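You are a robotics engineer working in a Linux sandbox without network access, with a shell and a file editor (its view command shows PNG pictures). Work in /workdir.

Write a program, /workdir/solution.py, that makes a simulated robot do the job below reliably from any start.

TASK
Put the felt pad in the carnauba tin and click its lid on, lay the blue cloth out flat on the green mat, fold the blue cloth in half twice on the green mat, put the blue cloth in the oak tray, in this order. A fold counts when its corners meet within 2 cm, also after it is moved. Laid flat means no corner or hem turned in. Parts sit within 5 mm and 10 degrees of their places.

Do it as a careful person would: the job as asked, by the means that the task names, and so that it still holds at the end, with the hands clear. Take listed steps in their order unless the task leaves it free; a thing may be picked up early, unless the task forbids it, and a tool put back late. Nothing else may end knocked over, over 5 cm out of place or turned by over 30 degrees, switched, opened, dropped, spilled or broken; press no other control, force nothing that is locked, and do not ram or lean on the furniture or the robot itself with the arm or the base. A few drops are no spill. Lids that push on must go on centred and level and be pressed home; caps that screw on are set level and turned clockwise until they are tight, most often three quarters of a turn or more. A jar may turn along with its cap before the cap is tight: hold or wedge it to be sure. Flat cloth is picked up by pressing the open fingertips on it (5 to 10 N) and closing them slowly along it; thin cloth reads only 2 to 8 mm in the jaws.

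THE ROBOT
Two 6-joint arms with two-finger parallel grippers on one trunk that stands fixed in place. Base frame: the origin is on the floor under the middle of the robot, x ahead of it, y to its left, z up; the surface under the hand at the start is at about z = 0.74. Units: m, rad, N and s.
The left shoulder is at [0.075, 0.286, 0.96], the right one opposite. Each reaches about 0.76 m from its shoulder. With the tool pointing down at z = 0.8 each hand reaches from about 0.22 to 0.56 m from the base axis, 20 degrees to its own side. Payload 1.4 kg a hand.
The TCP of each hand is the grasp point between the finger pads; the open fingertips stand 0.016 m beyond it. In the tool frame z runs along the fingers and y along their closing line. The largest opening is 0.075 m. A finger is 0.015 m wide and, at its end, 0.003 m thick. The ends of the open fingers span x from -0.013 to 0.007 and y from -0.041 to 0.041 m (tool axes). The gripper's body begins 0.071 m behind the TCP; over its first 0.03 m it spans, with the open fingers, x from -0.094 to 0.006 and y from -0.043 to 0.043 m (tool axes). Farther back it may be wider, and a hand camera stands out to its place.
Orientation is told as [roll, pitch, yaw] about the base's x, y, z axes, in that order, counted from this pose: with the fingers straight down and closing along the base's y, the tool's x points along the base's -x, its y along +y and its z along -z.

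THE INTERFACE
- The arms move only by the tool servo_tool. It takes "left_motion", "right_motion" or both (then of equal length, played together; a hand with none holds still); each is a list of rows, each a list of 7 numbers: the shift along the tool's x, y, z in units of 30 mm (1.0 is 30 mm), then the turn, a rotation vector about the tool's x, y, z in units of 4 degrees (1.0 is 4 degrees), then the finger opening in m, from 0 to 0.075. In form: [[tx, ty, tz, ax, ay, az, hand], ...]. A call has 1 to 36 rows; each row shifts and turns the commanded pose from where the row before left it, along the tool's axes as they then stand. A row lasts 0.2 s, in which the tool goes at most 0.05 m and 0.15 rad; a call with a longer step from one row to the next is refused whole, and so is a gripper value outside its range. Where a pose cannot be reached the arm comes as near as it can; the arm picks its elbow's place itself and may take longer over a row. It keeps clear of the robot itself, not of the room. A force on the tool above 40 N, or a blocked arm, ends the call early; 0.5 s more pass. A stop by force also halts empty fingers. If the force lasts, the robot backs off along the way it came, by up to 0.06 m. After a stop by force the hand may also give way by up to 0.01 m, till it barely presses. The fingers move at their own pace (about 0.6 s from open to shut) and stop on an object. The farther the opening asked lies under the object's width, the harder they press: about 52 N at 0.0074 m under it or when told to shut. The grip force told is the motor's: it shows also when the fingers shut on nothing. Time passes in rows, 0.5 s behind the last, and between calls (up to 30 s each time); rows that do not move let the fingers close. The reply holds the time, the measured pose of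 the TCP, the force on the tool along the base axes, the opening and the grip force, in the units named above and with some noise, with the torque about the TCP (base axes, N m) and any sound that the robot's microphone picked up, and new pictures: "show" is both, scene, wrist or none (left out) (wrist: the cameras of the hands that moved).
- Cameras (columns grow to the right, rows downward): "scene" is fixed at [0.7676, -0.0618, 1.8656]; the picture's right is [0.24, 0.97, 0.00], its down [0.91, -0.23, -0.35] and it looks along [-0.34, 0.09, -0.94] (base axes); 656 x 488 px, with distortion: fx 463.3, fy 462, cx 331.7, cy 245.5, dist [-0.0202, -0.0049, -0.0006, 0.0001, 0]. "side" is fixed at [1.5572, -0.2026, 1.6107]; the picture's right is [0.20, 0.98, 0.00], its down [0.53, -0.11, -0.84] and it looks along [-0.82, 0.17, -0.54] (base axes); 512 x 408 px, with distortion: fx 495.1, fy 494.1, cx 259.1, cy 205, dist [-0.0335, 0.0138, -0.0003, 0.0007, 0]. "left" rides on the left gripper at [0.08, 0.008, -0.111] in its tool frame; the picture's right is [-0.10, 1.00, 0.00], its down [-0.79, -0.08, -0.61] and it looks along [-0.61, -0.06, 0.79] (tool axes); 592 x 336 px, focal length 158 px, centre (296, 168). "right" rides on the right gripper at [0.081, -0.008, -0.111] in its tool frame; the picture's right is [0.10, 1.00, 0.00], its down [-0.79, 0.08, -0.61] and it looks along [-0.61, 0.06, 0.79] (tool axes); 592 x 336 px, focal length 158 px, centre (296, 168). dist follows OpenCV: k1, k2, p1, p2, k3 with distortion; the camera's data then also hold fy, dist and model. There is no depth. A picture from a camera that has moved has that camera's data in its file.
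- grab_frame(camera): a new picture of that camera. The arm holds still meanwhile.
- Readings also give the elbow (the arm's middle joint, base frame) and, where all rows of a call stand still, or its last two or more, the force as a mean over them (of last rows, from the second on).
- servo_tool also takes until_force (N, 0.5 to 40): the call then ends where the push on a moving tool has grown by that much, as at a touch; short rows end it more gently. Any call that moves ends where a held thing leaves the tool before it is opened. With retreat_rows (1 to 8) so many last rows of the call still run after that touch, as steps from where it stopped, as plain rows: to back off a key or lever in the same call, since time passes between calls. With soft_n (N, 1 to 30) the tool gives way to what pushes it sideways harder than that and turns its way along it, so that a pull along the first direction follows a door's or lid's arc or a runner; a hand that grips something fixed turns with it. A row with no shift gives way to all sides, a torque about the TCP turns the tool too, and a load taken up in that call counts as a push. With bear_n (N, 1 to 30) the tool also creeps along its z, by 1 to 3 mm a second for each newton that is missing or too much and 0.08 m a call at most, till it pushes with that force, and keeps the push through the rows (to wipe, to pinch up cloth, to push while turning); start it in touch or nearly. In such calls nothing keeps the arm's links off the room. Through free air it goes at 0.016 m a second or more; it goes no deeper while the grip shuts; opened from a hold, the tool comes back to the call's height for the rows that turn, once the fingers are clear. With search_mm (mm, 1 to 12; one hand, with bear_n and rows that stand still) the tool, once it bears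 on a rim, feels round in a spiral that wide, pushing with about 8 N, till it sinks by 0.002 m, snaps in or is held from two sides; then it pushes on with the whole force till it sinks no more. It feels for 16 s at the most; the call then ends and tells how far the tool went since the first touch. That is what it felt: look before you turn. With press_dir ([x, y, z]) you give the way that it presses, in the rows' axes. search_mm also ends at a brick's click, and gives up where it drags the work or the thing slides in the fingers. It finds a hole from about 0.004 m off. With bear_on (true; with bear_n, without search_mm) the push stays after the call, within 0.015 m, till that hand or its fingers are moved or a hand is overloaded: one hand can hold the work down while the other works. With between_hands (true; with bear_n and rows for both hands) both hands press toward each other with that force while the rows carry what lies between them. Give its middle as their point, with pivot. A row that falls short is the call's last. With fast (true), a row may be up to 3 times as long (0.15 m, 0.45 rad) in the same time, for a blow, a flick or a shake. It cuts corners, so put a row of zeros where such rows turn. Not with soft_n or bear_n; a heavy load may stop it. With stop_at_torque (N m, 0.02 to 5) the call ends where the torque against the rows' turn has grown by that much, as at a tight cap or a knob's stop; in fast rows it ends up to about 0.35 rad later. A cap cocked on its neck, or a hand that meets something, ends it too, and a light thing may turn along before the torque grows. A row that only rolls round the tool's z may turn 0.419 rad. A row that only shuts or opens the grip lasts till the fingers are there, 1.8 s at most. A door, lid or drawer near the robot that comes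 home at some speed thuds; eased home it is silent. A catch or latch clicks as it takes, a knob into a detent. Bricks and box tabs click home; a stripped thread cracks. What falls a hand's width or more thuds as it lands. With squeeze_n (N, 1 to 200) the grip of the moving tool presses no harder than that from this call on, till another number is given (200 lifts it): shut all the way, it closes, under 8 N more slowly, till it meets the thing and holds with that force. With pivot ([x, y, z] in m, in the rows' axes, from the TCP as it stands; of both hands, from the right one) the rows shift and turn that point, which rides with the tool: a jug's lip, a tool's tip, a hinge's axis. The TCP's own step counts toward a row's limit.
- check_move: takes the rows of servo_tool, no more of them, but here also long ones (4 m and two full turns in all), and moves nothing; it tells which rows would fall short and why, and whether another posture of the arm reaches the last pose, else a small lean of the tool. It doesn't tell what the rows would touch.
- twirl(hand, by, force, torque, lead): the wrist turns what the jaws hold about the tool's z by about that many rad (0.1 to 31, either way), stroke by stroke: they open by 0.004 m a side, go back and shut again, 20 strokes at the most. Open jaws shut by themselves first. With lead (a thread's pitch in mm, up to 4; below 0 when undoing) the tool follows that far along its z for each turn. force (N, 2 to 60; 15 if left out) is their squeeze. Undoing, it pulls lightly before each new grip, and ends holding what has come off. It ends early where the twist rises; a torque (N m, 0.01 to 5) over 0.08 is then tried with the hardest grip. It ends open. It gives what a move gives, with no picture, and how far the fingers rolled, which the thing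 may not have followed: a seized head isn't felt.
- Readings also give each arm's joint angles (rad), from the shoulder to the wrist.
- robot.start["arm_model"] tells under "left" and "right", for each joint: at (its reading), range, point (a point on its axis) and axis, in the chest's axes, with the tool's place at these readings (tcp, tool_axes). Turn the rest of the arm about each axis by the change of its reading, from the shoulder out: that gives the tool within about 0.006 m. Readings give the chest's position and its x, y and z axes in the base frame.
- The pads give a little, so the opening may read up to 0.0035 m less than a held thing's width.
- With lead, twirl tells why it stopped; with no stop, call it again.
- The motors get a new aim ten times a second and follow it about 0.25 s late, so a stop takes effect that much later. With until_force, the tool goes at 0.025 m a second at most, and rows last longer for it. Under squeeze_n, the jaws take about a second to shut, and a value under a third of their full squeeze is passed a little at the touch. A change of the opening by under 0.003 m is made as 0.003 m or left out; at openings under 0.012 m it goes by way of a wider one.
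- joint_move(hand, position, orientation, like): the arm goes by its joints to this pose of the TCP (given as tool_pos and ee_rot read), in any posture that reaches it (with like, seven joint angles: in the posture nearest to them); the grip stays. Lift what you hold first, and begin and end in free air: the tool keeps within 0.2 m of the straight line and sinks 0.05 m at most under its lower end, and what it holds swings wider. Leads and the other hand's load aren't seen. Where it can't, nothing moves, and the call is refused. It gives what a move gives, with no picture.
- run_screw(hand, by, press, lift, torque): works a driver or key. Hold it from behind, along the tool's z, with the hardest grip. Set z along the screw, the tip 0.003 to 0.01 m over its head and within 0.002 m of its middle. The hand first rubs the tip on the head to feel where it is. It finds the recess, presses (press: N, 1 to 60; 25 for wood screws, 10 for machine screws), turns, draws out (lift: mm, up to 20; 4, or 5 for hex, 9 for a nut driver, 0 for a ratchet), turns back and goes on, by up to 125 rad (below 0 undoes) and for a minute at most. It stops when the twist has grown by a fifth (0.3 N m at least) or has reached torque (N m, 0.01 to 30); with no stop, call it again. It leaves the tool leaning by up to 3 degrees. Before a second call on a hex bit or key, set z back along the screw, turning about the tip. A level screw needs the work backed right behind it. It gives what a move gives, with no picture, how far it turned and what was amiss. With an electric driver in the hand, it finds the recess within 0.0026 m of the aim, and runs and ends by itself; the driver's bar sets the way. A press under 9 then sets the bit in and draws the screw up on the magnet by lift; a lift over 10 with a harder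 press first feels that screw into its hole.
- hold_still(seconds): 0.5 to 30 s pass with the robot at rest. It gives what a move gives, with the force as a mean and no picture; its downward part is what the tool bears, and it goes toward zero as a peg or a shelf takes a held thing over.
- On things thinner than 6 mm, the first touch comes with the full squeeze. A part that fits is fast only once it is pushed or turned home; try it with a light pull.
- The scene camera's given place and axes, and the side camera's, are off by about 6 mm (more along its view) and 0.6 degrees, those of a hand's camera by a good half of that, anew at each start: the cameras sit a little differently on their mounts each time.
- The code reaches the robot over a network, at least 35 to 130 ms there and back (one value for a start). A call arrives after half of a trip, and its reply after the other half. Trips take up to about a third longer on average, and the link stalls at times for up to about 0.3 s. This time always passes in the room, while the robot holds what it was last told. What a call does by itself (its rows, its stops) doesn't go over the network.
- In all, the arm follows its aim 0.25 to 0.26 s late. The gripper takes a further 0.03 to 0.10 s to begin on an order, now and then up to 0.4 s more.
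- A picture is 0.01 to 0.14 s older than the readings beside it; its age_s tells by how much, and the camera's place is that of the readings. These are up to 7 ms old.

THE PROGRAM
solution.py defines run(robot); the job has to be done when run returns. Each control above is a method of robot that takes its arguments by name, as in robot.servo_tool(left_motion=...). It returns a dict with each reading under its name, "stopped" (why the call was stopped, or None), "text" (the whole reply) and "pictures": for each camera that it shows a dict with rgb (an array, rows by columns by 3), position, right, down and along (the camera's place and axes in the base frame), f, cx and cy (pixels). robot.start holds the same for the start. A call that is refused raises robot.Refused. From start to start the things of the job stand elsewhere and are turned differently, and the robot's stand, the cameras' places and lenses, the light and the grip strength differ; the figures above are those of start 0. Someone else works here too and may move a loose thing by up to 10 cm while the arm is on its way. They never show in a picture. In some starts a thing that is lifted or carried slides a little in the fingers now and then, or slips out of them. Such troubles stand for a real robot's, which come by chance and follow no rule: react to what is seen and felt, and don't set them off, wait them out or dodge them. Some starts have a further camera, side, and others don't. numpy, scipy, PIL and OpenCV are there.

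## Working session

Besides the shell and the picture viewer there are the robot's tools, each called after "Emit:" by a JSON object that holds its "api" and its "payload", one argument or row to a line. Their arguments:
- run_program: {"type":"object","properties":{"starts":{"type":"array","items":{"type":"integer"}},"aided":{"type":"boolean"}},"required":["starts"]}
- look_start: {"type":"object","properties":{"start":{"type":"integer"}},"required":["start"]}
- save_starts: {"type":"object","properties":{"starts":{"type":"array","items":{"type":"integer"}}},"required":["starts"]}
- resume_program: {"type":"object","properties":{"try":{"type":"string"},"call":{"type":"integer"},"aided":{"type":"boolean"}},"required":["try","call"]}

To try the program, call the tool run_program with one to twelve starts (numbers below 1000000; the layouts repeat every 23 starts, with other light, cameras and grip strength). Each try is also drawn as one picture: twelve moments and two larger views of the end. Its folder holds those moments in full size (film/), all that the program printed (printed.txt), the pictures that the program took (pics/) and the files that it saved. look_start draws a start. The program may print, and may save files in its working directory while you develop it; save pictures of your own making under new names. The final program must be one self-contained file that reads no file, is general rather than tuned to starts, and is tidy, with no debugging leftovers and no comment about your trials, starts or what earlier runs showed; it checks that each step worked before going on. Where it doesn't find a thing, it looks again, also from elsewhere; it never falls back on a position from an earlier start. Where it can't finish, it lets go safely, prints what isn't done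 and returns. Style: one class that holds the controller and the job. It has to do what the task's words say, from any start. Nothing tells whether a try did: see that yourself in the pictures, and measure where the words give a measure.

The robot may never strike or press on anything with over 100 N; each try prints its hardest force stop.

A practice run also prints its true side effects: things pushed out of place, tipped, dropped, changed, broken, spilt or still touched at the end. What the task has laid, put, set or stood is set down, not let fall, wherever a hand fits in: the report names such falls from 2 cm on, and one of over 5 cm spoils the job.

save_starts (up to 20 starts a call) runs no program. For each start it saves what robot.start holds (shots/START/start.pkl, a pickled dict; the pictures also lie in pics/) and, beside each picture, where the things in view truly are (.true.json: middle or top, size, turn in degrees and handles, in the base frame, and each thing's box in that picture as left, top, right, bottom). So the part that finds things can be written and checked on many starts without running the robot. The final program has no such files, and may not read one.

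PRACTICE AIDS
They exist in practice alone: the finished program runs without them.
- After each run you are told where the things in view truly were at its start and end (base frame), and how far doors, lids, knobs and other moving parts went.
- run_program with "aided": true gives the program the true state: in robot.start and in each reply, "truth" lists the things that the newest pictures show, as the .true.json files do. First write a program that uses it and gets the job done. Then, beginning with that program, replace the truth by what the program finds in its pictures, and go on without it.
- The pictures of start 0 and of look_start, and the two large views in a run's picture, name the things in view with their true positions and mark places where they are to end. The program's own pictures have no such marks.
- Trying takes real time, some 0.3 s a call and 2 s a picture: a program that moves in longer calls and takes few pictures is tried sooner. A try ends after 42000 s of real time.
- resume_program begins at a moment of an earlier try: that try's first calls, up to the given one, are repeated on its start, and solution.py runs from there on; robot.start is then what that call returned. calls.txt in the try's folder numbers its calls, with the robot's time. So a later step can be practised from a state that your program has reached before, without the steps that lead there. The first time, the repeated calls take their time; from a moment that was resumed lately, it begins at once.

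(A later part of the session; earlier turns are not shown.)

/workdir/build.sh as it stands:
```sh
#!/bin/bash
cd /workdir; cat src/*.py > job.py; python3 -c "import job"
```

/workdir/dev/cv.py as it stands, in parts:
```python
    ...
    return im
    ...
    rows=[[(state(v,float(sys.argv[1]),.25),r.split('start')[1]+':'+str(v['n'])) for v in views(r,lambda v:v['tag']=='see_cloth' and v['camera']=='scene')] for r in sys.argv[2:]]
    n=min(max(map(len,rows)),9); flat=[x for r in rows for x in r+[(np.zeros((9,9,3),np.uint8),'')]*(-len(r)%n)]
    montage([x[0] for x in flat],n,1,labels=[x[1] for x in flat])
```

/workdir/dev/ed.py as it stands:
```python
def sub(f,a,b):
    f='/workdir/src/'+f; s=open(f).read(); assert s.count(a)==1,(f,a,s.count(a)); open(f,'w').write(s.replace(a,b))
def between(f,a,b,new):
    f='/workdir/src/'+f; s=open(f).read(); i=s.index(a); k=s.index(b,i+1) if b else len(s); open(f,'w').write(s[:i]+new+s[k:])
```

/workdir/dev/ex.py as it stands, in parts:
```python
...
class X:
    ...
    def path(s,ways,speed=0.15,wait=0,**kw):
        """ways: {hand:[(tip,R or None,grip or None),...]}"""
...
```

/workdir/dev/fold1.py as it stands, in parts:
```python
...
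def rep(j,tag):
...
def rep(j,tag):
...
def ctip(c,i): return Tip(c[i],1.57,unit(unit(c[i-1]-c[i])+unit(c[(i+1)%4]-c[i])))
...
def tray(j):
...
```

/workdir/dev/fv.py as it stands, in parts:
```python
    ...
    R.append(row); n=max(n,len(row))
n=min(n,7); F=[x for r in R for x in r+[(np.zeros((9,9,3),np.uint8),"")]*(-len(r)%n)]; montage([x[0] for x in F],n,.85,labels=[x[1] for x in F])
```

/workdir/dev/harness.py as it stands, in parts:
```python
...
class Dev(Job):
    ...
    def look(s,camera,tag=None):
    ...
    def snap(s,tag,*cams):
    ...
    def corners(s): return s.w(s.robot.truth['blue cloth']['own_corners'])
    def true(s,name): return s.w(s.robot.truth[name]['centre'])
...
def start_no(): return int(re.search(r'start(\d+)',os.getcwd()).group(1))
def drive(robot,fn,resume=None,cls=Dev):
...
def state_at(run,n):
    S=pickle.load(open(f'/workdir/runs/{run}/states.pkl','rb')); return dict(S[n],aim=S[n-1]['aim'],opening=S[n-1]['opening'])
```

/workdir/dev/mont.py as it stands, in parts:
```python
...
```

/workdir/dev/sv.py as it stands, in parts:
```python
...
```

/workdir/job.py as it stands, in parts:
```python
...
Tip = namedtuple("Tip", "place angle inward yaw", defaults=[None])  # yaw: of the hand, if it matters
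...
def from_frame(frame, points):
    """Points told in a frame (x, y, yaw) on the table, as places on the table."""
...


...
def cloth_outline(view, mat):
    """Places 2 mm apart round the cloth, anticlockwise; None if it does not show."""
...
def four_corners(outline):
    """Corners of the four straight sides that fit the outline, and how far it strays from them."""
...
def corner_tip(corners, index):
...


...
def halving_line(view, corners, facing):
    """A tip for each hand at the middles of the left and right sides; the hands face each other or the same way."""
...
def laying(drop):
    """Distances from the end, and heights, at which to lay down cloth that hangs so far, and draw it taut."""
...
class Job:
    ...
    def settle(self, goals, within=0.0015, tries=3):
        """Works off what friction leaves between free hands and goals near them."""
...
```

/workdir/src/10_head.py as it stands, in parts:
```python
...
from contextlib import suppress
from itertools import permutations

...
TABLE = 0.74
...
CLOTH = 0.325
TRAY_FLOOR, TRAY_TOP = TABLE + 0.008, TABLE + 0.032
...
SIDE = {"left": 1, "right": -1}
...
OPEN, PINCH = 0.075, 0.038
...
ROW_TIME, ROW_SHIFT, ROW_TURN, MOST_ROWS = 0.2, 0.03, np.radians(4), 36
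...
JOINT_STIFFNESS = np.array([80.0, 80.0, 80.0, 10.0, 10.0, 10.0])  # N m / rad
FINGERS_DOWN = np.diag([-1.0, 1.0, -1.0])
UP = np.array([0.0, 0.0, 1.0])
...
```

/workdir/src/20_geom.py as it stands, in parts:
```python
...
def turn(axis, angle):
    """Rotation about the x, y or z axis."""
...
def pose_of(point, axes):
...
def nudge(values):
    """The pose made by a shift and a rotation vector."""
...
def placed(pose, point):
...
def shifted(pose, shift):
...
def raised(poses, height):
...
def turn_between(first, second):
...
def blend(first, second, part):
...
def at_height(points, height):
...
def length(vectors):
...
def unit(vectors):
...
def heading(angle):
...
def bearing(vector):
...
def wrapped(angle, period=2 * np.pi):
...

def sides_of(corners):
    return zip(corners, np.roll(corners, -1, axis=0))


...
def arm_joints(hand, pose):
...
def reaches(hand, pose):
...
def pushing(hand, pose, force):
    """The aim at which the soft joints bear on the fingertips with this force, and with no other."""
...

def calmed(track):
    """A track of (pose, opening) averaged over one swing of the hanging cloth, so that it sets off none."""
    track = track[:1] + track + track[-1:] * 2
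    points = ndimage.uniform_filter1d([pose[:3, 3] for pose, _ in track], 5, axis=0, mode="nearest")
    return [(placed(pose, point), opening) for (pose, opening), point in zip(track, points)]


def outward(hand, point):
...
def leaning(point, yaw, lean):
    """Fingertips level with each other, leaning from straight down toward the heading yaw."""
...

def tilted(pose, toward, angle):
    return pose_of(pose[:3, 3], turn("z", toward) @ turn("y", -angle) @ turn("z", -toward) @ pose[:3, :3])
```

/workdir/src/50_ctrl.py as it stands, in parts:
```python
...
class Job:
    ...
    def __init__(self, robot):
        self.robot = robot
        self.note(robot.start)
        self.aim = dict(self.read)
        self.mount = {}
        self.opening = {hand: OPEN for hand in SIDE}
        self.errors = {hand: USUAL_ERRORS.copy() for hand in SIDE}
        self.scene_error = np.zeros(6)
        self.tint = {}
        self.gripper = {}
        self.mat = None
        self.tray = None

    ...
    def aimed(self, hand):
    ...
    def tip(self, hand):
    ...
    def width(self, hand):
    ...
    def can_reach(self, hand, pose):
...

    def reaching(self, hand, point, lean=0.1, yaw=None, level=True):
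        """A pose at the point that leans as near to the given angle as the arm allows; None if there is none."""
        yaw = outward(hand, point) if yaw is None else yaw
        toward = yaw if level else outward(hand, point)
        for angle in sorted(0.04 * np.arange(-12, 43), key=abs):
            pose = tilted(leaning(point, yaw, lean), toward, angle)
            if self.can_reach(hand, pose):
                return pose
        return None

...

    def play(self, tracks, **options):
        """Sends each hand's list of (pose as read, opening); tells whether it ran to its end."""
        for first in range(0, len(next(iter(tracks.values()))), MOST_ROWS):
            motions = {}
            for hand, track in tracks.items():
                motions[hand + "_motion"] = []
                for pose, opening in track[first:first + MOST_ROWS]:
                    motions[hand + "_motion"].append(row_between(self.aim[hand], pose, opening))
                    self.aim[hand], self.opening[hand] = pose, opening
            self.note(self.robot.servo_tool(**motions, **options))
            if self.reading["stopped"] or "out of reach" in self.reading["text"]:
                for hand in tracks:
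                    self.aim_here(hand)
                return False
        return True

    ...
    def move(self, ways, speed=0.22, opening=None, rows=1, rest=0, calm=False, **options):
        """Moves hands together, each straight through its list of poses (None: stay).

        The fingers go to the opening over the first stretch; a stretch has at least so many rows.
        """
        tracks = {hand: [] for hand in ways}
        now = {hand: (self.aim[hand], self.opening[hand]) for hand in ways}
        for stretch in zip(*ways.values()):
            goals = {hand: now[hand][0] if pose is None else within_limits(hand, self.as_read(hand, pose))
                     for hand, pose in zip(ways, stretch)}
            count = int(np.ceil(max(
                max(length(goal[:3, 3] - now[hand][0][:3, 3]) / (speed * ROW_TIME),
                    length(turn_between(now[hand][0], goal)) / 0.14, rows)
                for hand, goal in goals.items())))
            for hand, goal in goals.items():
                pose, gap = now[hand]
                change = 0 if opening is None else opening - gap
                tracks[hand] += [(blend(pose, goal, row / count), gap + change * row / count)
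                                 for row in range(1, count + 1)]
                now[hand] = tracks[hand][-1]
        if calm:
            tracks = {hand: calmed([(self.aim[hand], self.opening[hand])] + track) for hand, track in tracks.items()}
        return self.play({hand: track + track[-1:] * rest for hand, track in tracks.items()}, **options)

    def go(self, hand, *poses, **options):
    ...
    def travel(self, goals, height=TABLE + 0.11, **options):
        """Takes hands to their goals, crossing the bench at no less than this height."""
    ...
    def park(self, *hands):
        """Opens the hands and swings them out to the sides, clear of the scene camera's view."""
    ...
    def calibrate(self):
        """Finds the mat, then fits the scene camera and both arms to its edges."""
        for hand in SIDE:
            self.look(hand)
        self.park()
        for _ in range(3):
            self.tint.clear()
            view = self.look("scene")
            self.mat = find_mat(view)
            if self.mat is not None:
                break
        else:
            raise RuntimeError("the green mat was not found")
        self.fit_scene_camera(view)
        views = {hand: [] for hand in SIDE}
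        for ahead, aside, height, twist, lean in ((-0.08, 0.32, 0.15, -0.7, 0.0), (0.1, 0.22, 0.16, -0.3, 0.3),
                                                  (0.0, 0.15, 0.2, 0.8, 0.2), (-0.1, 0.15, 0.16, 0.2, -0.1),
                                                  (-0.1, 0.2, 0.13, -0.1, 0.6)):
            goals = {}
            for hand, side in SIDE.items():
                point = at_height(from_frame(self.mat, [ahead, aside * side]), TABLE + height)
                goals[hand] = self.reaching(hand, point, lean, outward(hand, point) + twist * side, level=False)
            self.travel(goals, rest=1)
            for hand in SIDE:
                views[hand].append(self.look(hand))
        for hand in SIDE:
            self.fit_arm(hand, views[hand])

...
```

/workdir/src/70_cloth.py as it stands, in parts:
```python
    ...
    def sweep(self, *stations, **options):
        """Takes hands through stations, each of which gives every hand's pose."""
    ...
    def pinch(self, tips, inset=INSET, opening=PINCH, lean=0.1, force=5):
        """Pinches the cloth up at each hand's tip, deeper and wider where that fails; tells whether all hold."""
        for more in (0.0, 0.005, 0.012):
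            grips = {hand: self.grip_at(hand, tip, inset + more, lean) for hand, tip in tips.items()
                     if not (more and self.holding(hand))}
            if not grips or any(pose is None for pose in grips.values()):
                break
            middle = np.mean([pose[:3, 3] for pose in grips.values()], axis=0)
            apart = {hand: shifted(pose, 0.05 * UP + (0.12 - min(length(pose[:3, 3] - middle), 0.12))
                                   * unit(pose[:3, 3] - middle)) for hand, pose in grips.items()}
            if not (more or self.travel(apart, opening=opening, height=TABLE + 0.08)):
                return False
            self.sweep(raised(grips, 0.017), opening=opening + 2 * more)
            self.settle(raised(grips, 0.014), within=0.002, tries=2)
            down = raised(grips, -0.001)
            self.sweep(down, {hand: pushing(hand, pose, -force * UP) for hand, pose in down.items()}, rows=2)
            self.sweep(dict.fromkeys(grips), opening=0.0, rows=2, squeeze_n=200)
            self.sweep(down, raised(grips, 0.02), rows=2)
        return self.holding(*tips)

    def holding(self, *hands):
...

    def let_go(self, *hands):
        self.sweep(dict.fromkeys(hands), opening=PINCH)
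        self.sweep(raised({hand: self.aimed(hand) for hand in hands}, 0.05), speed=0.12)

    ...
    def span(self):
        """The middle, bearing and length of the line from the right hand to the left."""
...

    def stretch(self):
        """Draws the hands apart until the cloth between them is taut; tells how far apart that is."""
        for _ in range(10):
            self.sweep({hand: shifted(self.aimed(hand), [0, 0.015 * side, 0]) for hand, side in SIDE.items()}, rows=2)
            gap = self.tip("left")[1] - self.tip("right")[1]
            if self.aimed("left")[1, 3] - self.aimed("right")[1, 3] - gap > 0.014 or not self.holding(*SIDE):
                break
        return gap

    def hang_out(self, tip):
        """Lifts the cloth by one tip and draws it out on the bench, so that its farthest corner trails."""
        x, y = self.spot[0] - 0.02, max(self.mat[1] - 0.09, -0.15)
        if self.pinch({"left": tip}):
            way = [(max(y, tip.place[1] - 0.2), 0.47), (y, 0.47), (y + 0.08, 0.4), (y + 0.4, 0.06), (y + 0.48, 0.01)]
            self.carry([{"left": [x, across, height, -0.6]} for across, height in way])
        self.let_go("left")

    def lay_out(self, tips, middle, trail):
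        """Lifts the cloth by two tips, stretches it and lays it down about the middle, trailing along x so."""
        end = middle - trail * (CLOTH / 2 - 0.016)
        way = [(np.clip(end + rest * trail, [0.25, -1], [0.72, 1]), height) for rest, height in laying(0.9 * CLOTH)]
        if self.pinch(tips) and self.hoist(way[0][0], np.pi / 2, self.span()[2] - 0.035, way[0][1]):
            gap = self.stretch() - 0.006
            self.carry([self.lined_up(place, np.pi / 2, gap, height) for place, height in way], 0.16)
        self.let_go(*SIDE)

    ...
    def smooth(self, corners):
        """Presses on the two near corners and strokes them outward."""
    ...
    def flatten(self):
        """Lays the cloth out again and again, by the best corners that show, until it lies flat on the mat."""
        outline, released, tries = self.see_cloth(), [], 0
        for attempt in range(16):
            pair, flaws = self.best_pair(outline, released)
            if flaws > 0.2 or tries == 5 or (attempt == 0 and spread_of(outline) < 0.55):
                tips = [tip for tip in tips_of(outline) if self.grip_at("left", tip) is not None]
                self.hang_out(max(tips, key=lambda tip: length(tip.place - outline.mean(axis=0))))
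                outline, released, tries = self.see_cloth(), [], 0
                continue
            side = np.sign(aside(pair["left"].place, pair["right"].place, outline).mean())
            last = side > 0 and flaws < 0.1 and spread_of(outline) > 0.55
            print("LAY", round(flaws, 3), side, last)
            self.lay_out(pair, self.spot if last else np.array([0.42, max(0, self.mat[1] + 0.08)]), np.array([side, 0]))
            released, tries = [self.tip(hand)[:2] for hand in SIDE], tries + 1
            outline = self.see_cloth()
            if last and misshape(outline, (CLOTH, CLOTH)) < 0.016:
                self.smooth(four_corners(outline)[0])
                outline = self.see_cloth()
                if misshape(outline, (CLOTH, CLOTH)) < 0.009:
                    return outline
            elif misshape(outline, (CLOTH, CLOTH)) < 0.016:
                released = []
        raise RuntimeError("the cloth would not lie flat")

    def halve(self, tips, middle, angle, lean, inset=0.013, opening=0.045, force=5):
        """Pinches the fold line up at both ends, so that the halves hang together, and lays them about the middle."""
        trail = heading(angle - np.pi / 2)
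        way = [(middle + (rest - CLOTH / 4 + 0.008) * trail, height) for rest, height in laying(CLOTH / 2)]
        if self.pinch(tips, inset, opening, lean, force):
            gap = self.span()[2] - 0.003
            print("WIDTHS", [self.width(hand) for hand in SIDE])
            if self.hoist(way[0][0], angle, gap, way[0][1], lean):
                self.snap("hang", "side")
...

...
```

View /workdir/view/m.png

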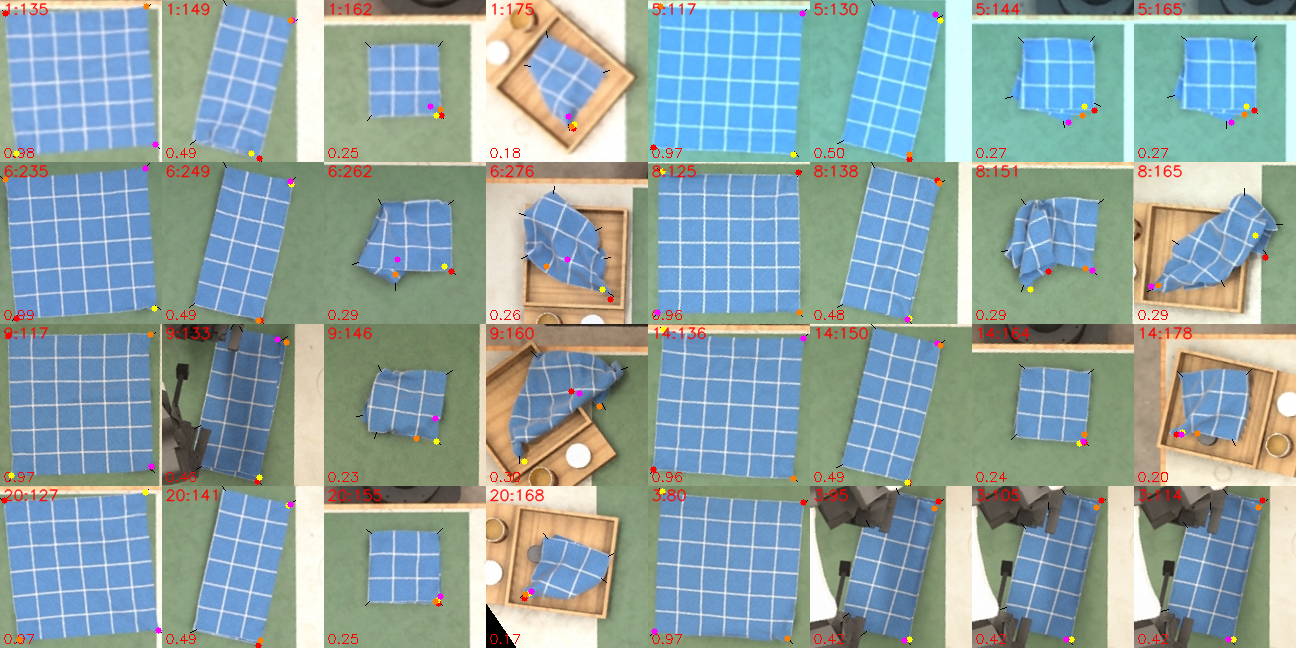

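```bash
cd /workdir && for s in 6 15 16; do echo "$s: $(grep LAY runs/034_start$s/log.txt | cut -c5- | tr '\n' '|')"; done; tail -32 runs/034_start16/log.txt | head -17 | cut -c1-130; sed -i 's/n=min(max(map(len,rows)),9)/n=min(max(map(len,rows)),10)/' dev/cv.py; python3 dev/cv.py .004 034_start{6,15,16}
```

```text
6: 0.12 1.0 False|0.105 -1.0 False|0.158 -1.0 False|0.168 -1.0 False|0.182 -1.0 False|0.091 -1.0 False|0.129 -1.0 False|0.078 1.0 False|0.024 -1.0 False|0.023 1.0 True|
15: 0.074 1.0 False|0.097 -1.0 False|0.019 1.0 True|0.085 -1.0 False|0.107 1.0 False|0.093 -1.0 False|0.156 1.0 False|0.154 1.0 False|0.149 1.0 False|0.06 -1.0 False|0.1 1.0 False|0.093 -1.0 False|0.021 1.0 True|
16: 0.078 -1.0 False|0.087 1.0 False|
#60 t114+0.8 sweep l[0.395 0.056 0.759] F[-1  0  0] w37.8 g0 r[ 0.574 -0.157  0.761] F[-1  0  1] w38.1 g0 
#61 t115+1.0 settle l[0.394 0.055 0.755] F[-1  0  0] w37.8 g0 r[ 0.573 -0.159  0.754] F[0 1 1] w38.1 g0 
#62 t117+1.7 sweep l[0.394 0.057 0.74 ] F[0 1 7] w37.8 g0 r[ 0.573 -0.157  0.744] F[3 1 4] w38.1 g0 
#63 t123+6.2 sweep l[0.396 0.053 0.74 ] F[-1  0  7] w1.9 g35 r[ 0.57  -0.159  0.744] F[-2  0  6] w4.8 g8 
#64 t124+1.4 sweep l[0.396 0.053 0.756] F[ 1 -1 -1] w1.9 g35 r[ 0.568 -0.16   0.75 ] F[-1  0  0] w2.9 g58 
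#65 t130+5.8 sweep l[0.635 0.118 1.073] F[ 1 -1  1] w1.9 g34 r[ 0.635 -0.12   1.074] F[-1  0 -1] w2.9 g58 
#66 t131+1.0 sweep l[0.636 0.133 1.065] F[1 0 1] w1.9 g34 r[ 0.635 -0.131  1.07 ] F[3 2 1] w2.9 g58 
#67 t132+0.9 sweep l[0.634 0.142 1.067] F[ 1 -2  0] w1.9 g35 r[ 0.633 -0.14   1.07 ] F[3 3 1] w2.9 g58 
#68 t137+4.9 sweep l[0.277 0.138 0.745] F[ 2 -1 -1] w1.9 g34 r[ 0.276 -0.134  0.746] F[-2  0  0] w2.6 g58 
#69 t138+1.0 sweep l[0.274 0.139 0.744] F[ 0  0 -1] w37.8 g0 r[ 0.275 -0.136  0.746] F[0 1 0] w37.8 g0 
#70 t139+1.1 sweep l[0.272 0.14  0.793] F[-2  0  0] w37.8 g0 r[ 0.272 -0.138  0.794] F[ 1  0 -1] w37.8 g0 
#71 t144+4.8 park l[0.181 0.551 0.982] F[0 0 1] w74.9 g0 r[ 0.182 -0.548  0.979] F[1 0 1] w74.6 g0 
Traceback (most recent call last):
  File "/workdir/dev/harness.py", line 49, in drive
    try: msg=fn(j)
             ~~^^^
  File "solution.py", line 5, in exp
```

View /workdir/view/m.png

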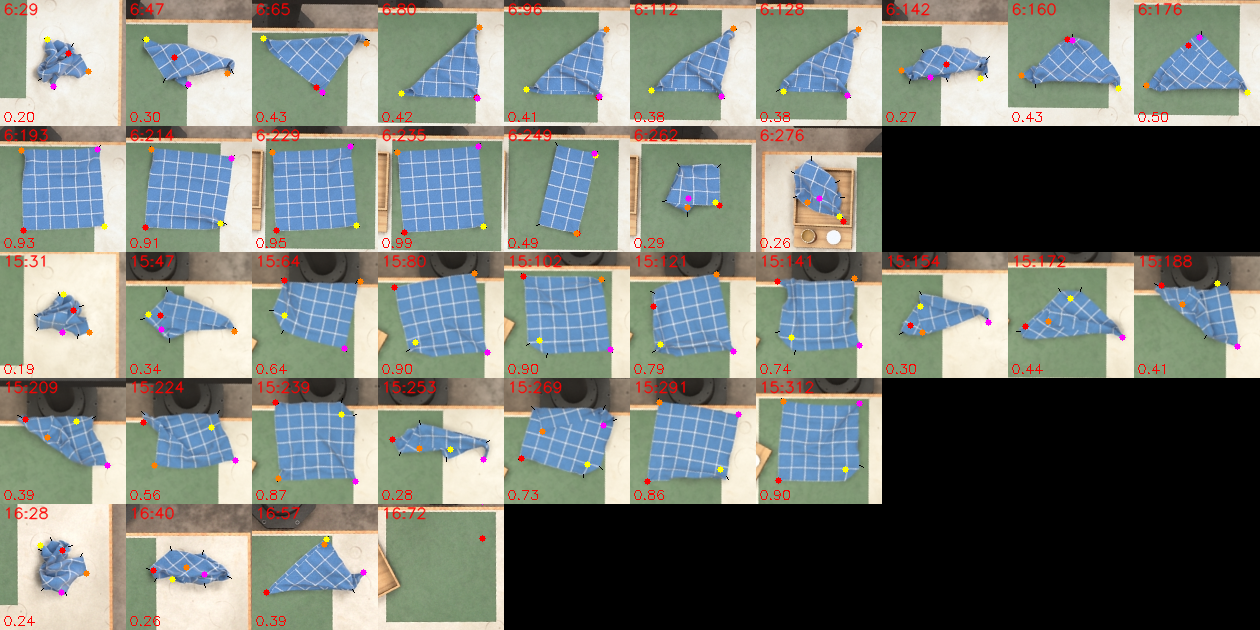

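```bash
cd /workdir && python3 - <<'E'
import sys; sys.path.insert(0,'dev')
from ed import *
between('50_ctrl.py','    def reaching(','    def play(','''    def reaching(self, hand, point, lean=0.1, yaw=None):
        """A pose with level fingertips that leans as near to the given angle as the arm allows, or None."""
        yaw = outward(hand, point) if yaw is None else yaw
        poses = (leaning(point, yaw, lean + more) for more in TILTS)
        return next((pose for pose in poses if self.can_reach(hand, pose)), None)

    def nearest_to(self, hand, pose):
        """The pose in reach that comes nearest to this one: tilted if need be, else drawn in."""
        inward = at_height(unit([0.4, 0.3 * SIDE[hand]] - pose[:2, 3]), 0)
        for back, tilt in product(np.arange(0, 0.3, 0.01), TILTS):
            near = tilted(shifted(pose, back * inward), outward(hand, pose[:3, 3]), tilt)
            roll = SIDE[hand] * arm_joints(hand, near)[5]
            near = near @ nudge([0, 0, 0, 0, 0, roll - np.clip(roll, -1.8, 1.8)])
            if reaches(hand, near) and self.can_reach(hand, near):
                return near
        raise RuntimeError("a place lies out of reach")

''')
sub('50_ctrl.py','self.reaching(hand, point, lean, outward(hand, point) + twist * side, level=False)','self.nearest_to(hand, leaning(point, outward(hand, point) + twist * side, lean))')
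sub('10_head.py','import permutations','import permutations, product')
sub('10_head.py','FINGERS_DOWN =','TILTS = sorted(0.04 * np.arange(-16, 43), key=abs)\nFINGERS_DOWN =')
sub('20_geom.py','def sides_of(','''def line_between(poses):
    """The middle, bearing and length of the line from the right hand's pose to the left's."""
    left, right = (poses[hand][:2, 3] for hand in SIDE)
    return (left + right) / 2, bearing(left - right), length(left - right)


def sides_of(''')
sub('20_geom.py','def tilted(','''def turned(pose, angle):
    return pose_of(pose[:3, 3], turn("z", angle) @ pose[:3, :3])


def tilted(''')
sub('70_cloth.py','''            self.sweep(down, raised(grips, 0.02), rows=2)
''','''            self.sweep(down, raised(grips, 0.02), rows=2)
            self.grips.update(grips)
''')
sub('50_ctrl.py','        self.mount = {}\n','        self.grips = {}\n        self.mount = {}\n')
between('70_cloth.py','    def let_go(','    def stretch(','''    def let_go(self, *hands, opening=PINCH):
        self.sweep(dict.fromkeys(hands), opening=opening)
        self.sweep({hand: shifted(self.aimed(hand), 0.02 * UP - 0.03 * self.aimed(hand)[:3, 2]) for hand in hands},
                   speed=0.12)

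    def carry(self, stations, speed=0.2):
        """Takes hands smoothly through stations, as nearly as they reach; tells whether all still hold."""
        steps = []
        for first, second in zip([{hand: self.aimed(hand) for hand in stations[0]}] + stations, stations):
            count = max(rows_between(first[hand], second[hand], 0.95 * speed) for hand in first)
            steps += [{hand: self.nearest_to(hand, blend(first[hand], second[hand], (row + 1) / count))
                       for hand in first} for row in range(count)]
        return self.sweep(*steps, speed=speed, calm=True) and self.holding(*stations[0])

    def lined_up(self, middle, angle, gap, height, tilt=0.0):
        """A station for both hands on such a line, set against it as at the pinch, then tilted about it."""
        change = angle - line_between(self.grips)[1]
        return {hand: placed(tilted(turned(self.grips[hand], change), angle - np.pi / 2, tilt),
                             at_height(middle + side * gap / 2 * heading(angle), TABLE + height))
                for hand, side in SIDE.items()}

    def hoist(self, middle, gap, height):
        """Lifts what both hands hold until it hangs, and brings them abreast."""
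        first_middle, first_angle, _ = line_between(self.grips)
        return self.carry([self.lined_up(first_middle + moved * (middle - first_middle),
                                         first_angle + swung * (np.pi / 2 - first_angle), gap, height)
                           for moved, swung in ((0.4, 0.0), (0.7, 0.5), (1.0, 1.0))])

''')
sub('20_geom.py','def calmed(','''def rows_between(first, second, speed):
    return 1 + int(max(length(second[:3, 3] - first[:3, 3]) / (speed * ROW_TIME),
                       length(turn_between(first, second)) / 0.14))


def calmed(''')
between('50_ctrl.py','            count = int(np.ceil(max(','            for hand, goal in goals.items():\n                pose, gap','''            count = max(rows, *(rows_between(now[hand][0], goal, speed) for hand, goal in goals.items()))
''')
sub('70_cloth.py','self.carry([{"left": [x, across, height, -0.6]} for across, height in way])','self.carry([{"left": leaning([x, across, TABLE + height], -0.6, 0.1)} for across, height in way])')
sub('70_cloth.py','self.hoist(way[0][0], np.pi / 2, self.span()[2] - 0.035, way[0][1])','self.hoist(way[0][0], line_between(self.grips)[2] - 0.035, way[0][1])')
sub('70_cloth.py','np.array([0.42, max(0, self.mat[1] + 0.08)])','np.array([self.spot[0], max(0, self.mat[1] + 0.08)])')
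between('70_cloth.py','    def halve(',None,'''    def halve(self, tips, middle, lean, inset, opening, tilt=0.7, slack=0.0):
        """Pinches the fold line up at both ends, so that the halves hang together, and lays them about the middle."""
        way = [(middle + [rest - CLOTH / 4 + 0.008, 0], max(height, 0.012)) for rest, height in laying(CLOTH / 2)]
        if self.pinch(tips, inset, opening, lean, 10):
            gap = line_between(self.grips)[2] - slack
            print("WIDTHS", [self.width(hand) for hand in SIDE])
            if self.hoist(way[0][0], gap, way[0][1]):
                self.snap("hang", "side", "left")
                self.carry([self.lined_up(place, np.pi / 2, gap, height, tilt) for place, height in way], 0.12)
                self.snap("laid", "left")
        self.let_go(*SIDE, opening=0.024)

    def steer(self, middle, yaw, goal, angle):
        """Presses the open fingers on the folded cloth, and slides and turns it as a whole."""
        poses = [self.reaching("right", at_height(middle + part * (goal - middle), TABLE + 0.004), yaw=yaw + part * angle)
                 for part in np.linspace(0, 1, 16)]
        if all(pose is not None for pose in poses) and self.travel({"right": shifted(poses[0], 0.025 * UP)}, opening=OPEN):
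            self.go("right", poses[0], pushing("right", poses[0], -6 * UP), rows=2)
            self.go("right", *(pushing("right", pose, -6 * UP) for pose in poses), speed=0.08, rest=1)
            self.go("right", shifted(self.pose("right"), 0.04 * UP))

    def stow(self, tip, inset=0.025, opening=0.05, low=0):
        """Takes the folded cloth by its closed corner and lays it along a diagonal of the tray's well."""
        if self.pinch({"right": tip}, inset, opening, force=10):
            print("WIDTHS", self.width("right"))
            grip = self.grips["right"]
            trail = 1.0 + wrapped(self.tray[2] + np.pi / 4 - 1.0, np.pi / 2)
            drop = CLOTH / np.sqrt(2) - inset
            end = self.tray[:2] - (drop - inset) / 2 * heading(trail)
            pose = tilted(turned(grip, trail - bearing(tip.inward)), trail, 0.0 if low else 0.5)
            if low:
                way = [shifted(grip, low * UP)] + [placed(pose, at_height(end + rest * heading(trail), TABLE + height))
                                                   for rest, height in ((0.3, low), (0.16, low), (0.08, 0.035), (0, 0.02))]
            else:
                way = [placed(grip, at_height(tip.place + 0.6 * drop * tip.inward, TABLE + drop + 0.07))]
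                way += [placed(pose, at_height(end + 0.85 * rest * heading(trail), TRAY_FLOOR + height + 0.007))
                        for rest, height in laying(drop)]
            self.carry([{"right": pose} for pose in way[:2]], 0.12)
            self.snap("hang", "side")
            self.carry([{"right": pose} for pose in way[2:]], 0.1)
        self.let_go("right")
''')
E
./build.sh; sed -i 's/return dict(S\[n\],aim=/return dict(dict(grips={}),**S[n])|dict(aim=/' dev/harness.py; cat > solution.py <<'E'
import sys; sys.path.insert(0,'/workdir/dev')
from fold1 import *
def exp(j):
    c,_=four_corners(cloth_outline(j.look('scene','pre'),j.mat)); j.smooth(c); j.park(); j.scene=j.look('scene','pre'); c,_=four_corners(cloth_outline(j.scene,j.mat)); m=j.mat; x=max(.44,m[0]-.11)
    j.halve(halving_line(j.scene,c,True),np.array([x,j.spot[1]]),.1,.012,.036); c,a=rep(j,'f1')
    y=np.clip(0,m[1]-.1,m[1]+.1); yaw=bearing(c[1]+c[2]-c[0]-c[3]); j.steer(c.mean(0),yaw,np.array([j.spot[0],y]),np.pi/2-yaw); c,a2=rep(j,'f1')
    j.halve(halving_line(j.scene,c,True),np.array([x,y]),.45,.018,.046); c,b=rep(j,'f2')
    j.stow(ctip(c,0),low=.06*(start_no()==7)); c,d=rep(j,'tray')
    return a+a2+b+d
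def run(robot): drive(robot,exp,resume={7:('017_start7',86),0:('017_start0',97)}[start_no()])
E
cat > dev/fl.py <<'E'
import sys,re
for r in sys.argv[1:]:
    print('==',r)
    for l in open(f'/workdir/runs/{r}/log.txt').read().split('\n'):
        if l.startswith('WIDTHS'): print('  w',l[7:],end='')
        elif l.startswith('    hang'): print(' hz',[round((p[2]-.74)*1000) for p in eval(re.search(r'\[\[.*\]\]',l).group(0))],end='')
        elif l.startswith('REP'): print(' ',re.sub(r'sides.*stray','s',l[4:]).replace(', ',','))
        elif 'reach' in l or 'Error' in l: print('  !!',l[:14],l[-120:])
E
```

```text
(no output)
```

Emit:
{"api": "resume_program", "payload": {
  "try": "017_start7",
  "call": 86,
  "aided": true
}}

```text
start 7: the program ran to its end; ended at 296 s after 57 calls; force stops 0; side effects: none; picture: runs/035_start7/film.png
truly, at the start (base frame, m): felt pad middle [0.443, -0.473, 0.757], turned 91.0 degrees; carnauba tin lid middle [0.576, -0.406, 0.765], turned 1.0 degrees; blue cloth middle [0.496, 0.241, 0.758], its own corners [[0.444, 0.27, 0.741], [0.416, 0.173, 0.75], [0.589, 0.243, 0.743], [0.544, 0.37, 0.741]], 26% lying open; green mat top [0.47, -0.08, 0.74], turned -90.0 degrees; oak tray top [0.421, -0.454, 0.748], turned 91.0 degrees; oak tray middle [0.463, -0.453, 0.756], turned 91.0 degrees; carnauba wax tin middle [0.578, -0.501, 0.769], turned 91.0 degrees
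truly, at the end (base frame, m): felt pad middle [0.412, -0.535, 0.757], turned 135.0 degrees; carnauba tin lid middle [0.566, -0.423, 0.765], turned 19.0 degrees; blue cloth middle [0.412, -0.454, 0.756], its own corners [[0.514, -0.389, 0.762], [0.521, -0.408, 0.763], [0.444, -0.351, 0.755], [0.43, -0.35, 0.749]], 28% lying open; green mat top [0.47, -0.08, 0.74], turned -90.0 degrees; oak tray top [0.421, -0.454, 0.748], turned 91.0 degrees; oak tray middle [0.463, -0.453, 0.756], turned 91.0 degrees
f1 4/11 f1 4/12 f2 104 tray 109  real 318 cpu 2
```

Emit:
{"api": "resume_program", "payload": {
  "try": "017_start0",
  "call": 97,
  "aided": true
}}

```text
start 0: the program ran to its end; ended at 306 s after 57 calls; force stops 0; side effects: none; picture: runs/036_start0/film.png
truly, at the start (base frame, m): felt pad middle [0.379, -0.412, 0.757], turned 95.0 degrees; carnauba tin lid middle [0.506, -0.334, 0.765], turned 5.0 degrees; blue cloth middle [0.497, 0.381, 0.759], its own corners [[0.464, 0.439, 0.741], [0.408, 0.352, 0.753], [0.602, 0.358, 0.741], [0.563, 0.501, 0.741]], 25% lying open; green mat top [0.47, 0.02, 0.74], turned -90.0 degrees; oak tray top [0.355, -0.394, 0.748], turned 95.0 degrees; oak tray middle [0.397, -0.39, 0.756], turned 95.0 degrees; carnauba wax tin middle [0.515, -0.429, 0.769], turned 95.0 degrees
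truly, at the end (base frame, m): felt pad middle [0.35, -0.456, 0.757], turned 79.0 degrees; carnauba tin lid middle [0.506, -0.334, 0.765], turned 5.0 degrees; blue cloth middle [0.348, -0.396, 0.762], its own corners [[0.443, -0.36, 0.749], [0.431, -0.35, 0.75], [0.41, -0.302, 0.749], [0.413, -0.305, 0.756]], 22% lying open; green mat top [0.47, 0.02, 0.74], turned -90.0 degrees; oak tray top [0.355, -0.394, 0.748], turned 95.0 degrees; oak tray middle [0.397, -0.39, 0.756], turned 95.0 degrees; carnauba wax tin middle [0.515, -0.429, 0.769], turned 95.0 degrees
f1 4/16 f1 8/16 f2 16 tray 67  real 312 cpu 2
```

```bash
cd /workdir && python3 dev/fl.py 035_start7 036_start0; python3 dev/fv.py 035_start7 036_start0
```

```text
== 035_start7
  w [0.002, 0.002] hz [51, 52, 54, 60]  f1 # 109 s 7 [[3,-164,18],[-6,-160,13],[1,163,1],[2,160,4]]
  f1 # 115 s 23 [[123,-51,18],[117,-60,13],[-120,57,1],[-119,54,4]]
  w [0.0055, 0.0027] hz [46, 29, 120, 119]  f2 # 130 s 22 [[36,-3,6],[47,-30,12],[-32,30,6],[-51,4,1]]
  w 0.0043 hz [4, 12, 1, 1]  tray # 143 s 31 [[37,-14,22],[44,-33,23],[-33,23,15],[-47,24,9]]
== 036_start0
  w [0.0022, 0.0022] hz [55, 60, 65, 56]  f1 # 119 s 6 [[4,-165,4],[4,-161,6],[-10,166,8],[3,159,1]]
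  f1 # 125 s 15 [[147,-74,3],[142,-69,6],[-150,67,8],[-139,77,1]]
  w [0.0027, 0.0043] hz [55, 92, 58, 56]  f2 # 140 s 5 [[7,1,7],[-8,-4,10],[-4,2,1],[5,2,3]]
  w 0.004 hz [101, 116, 57, 62]  tray # 154 s 15 [[19,-31,9],[7,-21,10],[-14,27,9],[-11,24,16]]
```

View /workdir/view/m.png

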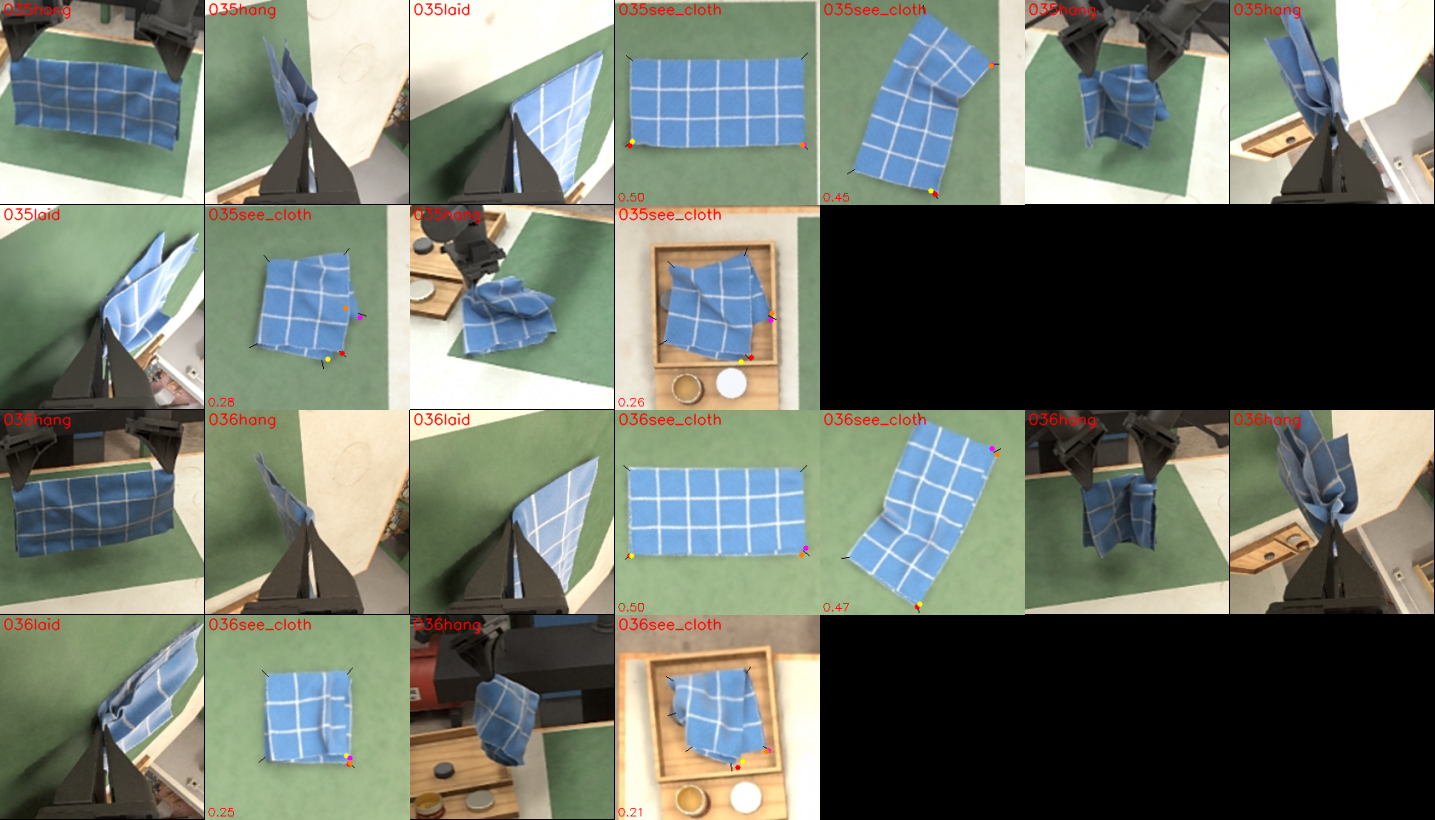

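```bash
cd /workdir && cat runs/008_start0/solution.py | head -30; cat runs/012_start0/solution.py; ls dev
```

```text
import sys; sys.path.insert(0,'/workdir/dev')
from harness import *
def exp(j):
    j.calibrate(); j.park(); j.look('scene','tray'); h='right'
    pad,tin,lid=[j.true(n) for n in('felt pad','carnauba wax tin','carnauba tin lid')]
    def common(a,b):
        for lean in np.arange(0.1,1,.03):
            if all(j.can_reach(h,leaning(at_height(p,z),outward(h,p),lean)) for p in(a,b) for z in(.75,.84)): return lean
    def P(p,z): return leaning(at_height(p,z),outward(h,p),lean)
    T=lambda n:{k:v for k,v in j.robot.truth[n].items() if k in('centre','tilt','size','top_z')}
    lean=common(pad,tin); print('lean',lean)
    j.travel({h:P(pad,.84)}); j.look(h,'pad'); pad=j.true('felt pad')
    j.go(h,P(pad,.785),opening=.056); j.look(h,'pad'); pad=j.true('felt pad'); j.go(h,P(pad,.78)); j.settle({h:P(pad,.78)})
    j.go(h,P(pad,.759),speed=.08); j.settle({h:P(pad,.759)},.001); j.look(h,'padlow'); print(pad)
    j.go(h,None,opening=0,squeeze_n=15)
    j.go(h,P(pad,.84)); j.look(h,'held'); print(j.true('felt pad')-j.tip(h),T('felt pad'))
    j.go(h,P(tin,.84)); j.look(h,'tin'); tin=j.true('carnauba wax tin'); off=j.true('felt pad')-j.tip(h); print(off)
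    j.go(h,P(tin-off,.81)); j.settle({h:P(tin-off,.81)},.001); j.look(h,'tinlow')
    j.go(h,P(tin-off,.792),until_force=5); j.look(h,'in'); print('in',j.true('felt pad')-tin)
    j.go(h,None,opening=j.width(h)+.012); j.go(h,P(tin-off,.84),speed=.1); j.go(h,None,opening=OPEN); j.look(h,'padin')
    print('pad',j.true('felt pad')-j.true('carnauba wax tin'),T('felt pad'),j.true('carnauba wax tin')-tin)
    lean=common(lid,tin); print('lean',lean)
    j.travel({h:P(lid,.84)}); j.look(h,'lid'); lid=j.true('carnauba tin lid')
    j.go(h,P(lid,.80)); j.look(h,'lid'); lid=j.true('carnauba tin lid'); j.go(h,P(lid,.795)); j.settle({h:P(lid,.795)})
    j.go(h,P(lid,.761),speed=.08); j.settle({h:P(lid,.761)},.001); j.look(h,'lidlow')
    j.go(h,None,opening=0,squeeze_n=30)
    j.go(h,P(lid,.84)); j.look(h,'heldlid'); print(j.true('carnauba tin lid')-j.tip(h),T('carnauba tin lid'))
    j.go(h,P(tin,.84)); j.look(h,'tin2'); j.look('side','tin2'); tin=j.true('carnauba wax tin'); off=j.true('carnauba tin lid')-j.tip(h); print(off)
    j.go(h,P(tin-off,.803)); j.settle({h:P(tin-off,.803)},.001); j.look(h,'tin2low')
    j.go(h,P(tin-off,.77),until_force=6); j.look(h,'on'); print('on',j.true('carnauba tin lid')-tin,T('carnauba tin lid'))
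import sys; sys.path.insert(0,'/workdir/dev')
from harness import *
def exp(j):
    j.calibrate(); j.park('left'); h='right'; L,N='carnauba tin lid','carnauba wax tin'; V=start_no()//23
    tin,lid=j.true(N),j.true(L)
    def common(a,b):
        for lean in np.arange(0.1,1,.03):
            if all(j.can_reach(h,leaning(at_height(p,z),outward(h,p),lean)) for p in(a,b) for z in(.75,.84)): return lean
    def P(p,z): return leaning(at_height(p,z),outward(h,p),lean)
    lean=common(lid,tin); print('lean',lean)
    for k in range(4):
        j.travel({h:P(lid,.83)},height=.83); j.go(h,P(lid,.778),rest=6); j.look(h,'lid'); old,lid=lid,j.true(L)
        if length(old-lid)<.002: break
    j.settle({h:P(lid,.762)}); j.look(h,'lidlow')
    j.go(h,None,opening=0,squeeze_n=200)
    j.go(h,P(lid,.84)); j.look(h,'heldlid'); print('held',j.true(L)-j.tip(h),j.robot.truth[L]['tilt'])
    if j.width(h)<.05: return 'no lid'
    j.go(h,P(tin,.83)); out=[]
    for ex,ey in ((0,0),(2.5,0),(-2.5,0),(0,2.5),(0,-2.5),(-3,3),(3,-3)):
        j.look(h,'tin2'); tin=j.true(N); inhand=carried(np.linalg.inv(j.pose(h)),j.true(L)); a=outward(h,tin); R=turn('z',a); log=[]
        def Q(o,z,t=0,tw=0):
            T=leaning(tin+R@[o+ex/1000,ey/1000,.0275+z],a,lean+t); T[:3,:3]=Rotation.from_rotvec(tw*(R@turn('y',-t)@UP)).as_matrix()@T[:3,:3]; return shifted(T,-T[:3,:3]@inhand)
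        def rep(tag): j.look(h,tag); log.append(f"{tag} {((j.true(L)-j.true(N))@R*1000).round()} {j.robot.truth[L]['tilt']}/{j.robot.truth[N]['tilt']}")
        F=lambda T,*f: pushing(h,T,R@f)
        if V==0:
            t=.33; j.go(h,Q(-.008,.018,t)); j.settle({h:Q(-.008,.003,t)}); rep('hook'); j.settle({h:Q(.003,.002,t)}); rep('pull')
            j.go(h,Q(.008,-.008),Q(0,-.014),rows=6,rest=1)
        elif V==1:
            t=.2; j.go(h,Q(-.006,.015,t)); j.settle({h:Q(-.006,.003,t)}); j.go(h,F(Q(-.006,0,t),0,0,-3),rows=2); rep('hook')
            j.go(h,*[F(Q(0,-.004,t),2.5,y,-3) for y in(0,1.5,-1.5,1,-1,0)],rows=2); rep('pull')
            j.go(h,F(Q(0,-.008),2,0,-3),F(Q(0,-.009),0,0,-3),rows=5,rest=1)
        else:
            t=.2; j.go(h,Q(-.006,.015,t)); j.settle({h:Q(-.006,.003,t)}); j.go(h,F(Q(-.006,0,t),0,0,-3),rows=2); rep('hook')
            j.go(h,*[F(Q(0,-.004,t,w),1.5,0,-3) for w in(0,.15,-.15,.15,-.15)],rows=2); rep('pull')
            j.go(h,*[F(Q(0,-.008,t*k,w),1.5,0,-3) for k,w in((.6,.15),(.3,-.15),(0,.15))],F(Q(0,-.009),0,0,-3),rows=2,rest=1)
        rep('end'); print('0',ex,ey,*log,sep=' | ')
        if j.reading.get('heard'): break
        j.go(h,Q(0,.035),speed=.1,rest=1)
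def run(robot): drive(robot,exp)
__pycache__
a.py
cal.pkl
cal.py
cal2.py
cal3.py
cal4.py
cal5.py
col.py
cv.py
ed.py
ex.py
fl.py
fold1.py
fr.py
fv.py
fv2.py
harness.py
kin.py
kp.py
kp2.py
lay.py
lib.py
mont.py
ov.py
probe.pkl
reach2.py
st.py
sv.py
tips.py
wv.py
```

```bash
cd /workdir && python3 - <<'E'
import sys; sys.path.insert(0,'dev')
from ed import *
sub('70_cloth.py','    def steer(','''    def swivel(self, corners, goal):
        """Presses on two opposite corners of the halved cloth and turns it on the mat, till its fold lies on the right."""
        middle, angle = corners.mean(axis=0), np.pi / 2 - bearing(corners[1:3].mean(axis=0) - corners.mean(axis=0))
        tips = {"left": corner_tip(corners, 2), "right": corner_tip(corners, 0)}
        stations, pressed = [], []
        for part in np.linspace(0, 1, 21):
            frame = np.r_[middle + part * (goal - middle), part * angle]
            points = {hand: from_frame(frame, tip.place + 0.045 * tip.inward - middle) for hand, tip in tips.items()}
            stations.append({hand: self.nearest_to(hand, leaning(at_height(point, TABLE + 0.003),
                                                                 frame[2] - 0.8 - 0.5 * SIDE[hand], 0.0))
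                             for hand, point in points.items()})
            pressed.append({hand: pushing(hand, pose, at_height(unit(points[hand] - frame[:2]), -6))
                            for hand, pose in stations[-1].items()})
        self.travel(raised(stations[0], 0.025), opening=0.0)
        self.sweep(stations[0], pressed[0], rows=2)
        self.sweep(*pressed, speed=0.1)
        self.sweep(stations[-1], raised(stations[-1], 0.04))
        self.park("left")

    def drag_in(self, tip, inset, opening, way, lean=0.1):
        if self.pinch({"right": tip}, inset, opening, lean, 10):
            print("WIDTHS", self.width("right"))
            self.snap("held", "right")
            way = [{"right": shifted(self.grips["right"], at_height(-far * tip.inward, height))} for far, height in way]
            self.carry(way[:2], 0.08)
            self.snap("hang", "side")
            self.carry(way[2:], 0.08)
            self.snap("laid", "right")
        self.let_go("right")

    def steer(''')
E
./build.sh; cat >> dev/fold1.py <<'E'
def quickpad(j):
    h='right'; P=lambda p,z: j.reaching(h,at_height(p,z)); tin=j.true('carnauba wax tin')
    for k in range(3):
        pad=j.true('felt pad'); j.travel({h:P(pad,.785)},opening=.056); j.look(h,'pre')
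        if length(pad-j.true('felt pad'))<.002: break
    j.go(h,P(pad,.759)); j.go(h,None,opening=0,squeeze_n=15); j.travel({h:P(tin,.81)}); j.settle({h:P(tin,.81)}); j.go(h,P(tin,.792)); j.go(h,None,opening=.048); j.park()
E
cat > solution.py <<'E'
import sys; sys.path.insert(0,'/workdir/dev')
from fold1 import *
def exp(j):
    c,_=four_corners(cloth_outline(j.look('scene','pre'),j.mat)); quickpad(j); j.smooth(c); j.park(); j.scene=j.look('scene','pre'); c,_=four_corners(cloth_outline(j.scene,j.mat)); m=j.mat; x=max(.44,m[0]-.11); tray(j)
    j.halve(halving_line(j.scene,c,True),np.array([x,j.spot[1]]),.1,.012,.036); c,a=rep(j,'f1')
    y=np.clip(0,m[1]-.1,m[1]+.1); j.swivel(c,np.array([j.spot[0],y])); c,a2=rep(j,'f1')
    j.halve(halving_line(j.scene,c,True),np.array([x,y]),.45,.018,.046); c,b=rep(j,'f2')
    yaw=bearing(c[1]+c[2]-c[0]-c[3]); t=1.57+wrapped(j.tray[2]-1.57,np.pi/2)
    if start_no()==7:
        j.steer(c.mean(0),yaw-.5,j.tray[:2]+.25*heading(t),t-yaw); c,e=rep(j,'steer'); p=(c[0]+c[1])/2; u=unit(c.mean(0)-p); D=(c.mean(0)-j.tray[:2])@u
        j.drag_in(Tip(p,3.14,u,bearing(u)-1.57),.015,.046,[(.01,.06),(.1,.06),(D-.06,.04),(D,.016)])
    else:
        t-=np.pi/4; j.steer(c.mean(0),yaw,j.tray[:2]+.3*heading(t),t-np.pi/4-yaw); c,e=rep(j,'steer'); tip=ctip(c,0); D=(c.mean(0)-j.tray[:2])@tip.inward
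        j.drag_in(tip,.025,.05,[(.015,.048),(.15,.048),(D-.06,.035),(D,.016)])
    c,d=rep(j,'tray'); return a+a2+b+e+d
def run(robot): drive(robot,exp,resume={7:('017_start7',86),0:('017_start0',97)}[start_no()])
E
sed -i 's/self.snap("hang", "side", "left")/self.snap("hang", "side")/; /self.snap("laid", "left")/d' src/70_cloth.py; ./build.sh; sed -i 's/n=min(n,7)/n=min(n,10)/; s/n,.85,labels/n,min(.85,5.6\/n),labels/' dev/fv.py
```

```text
(no output)
```

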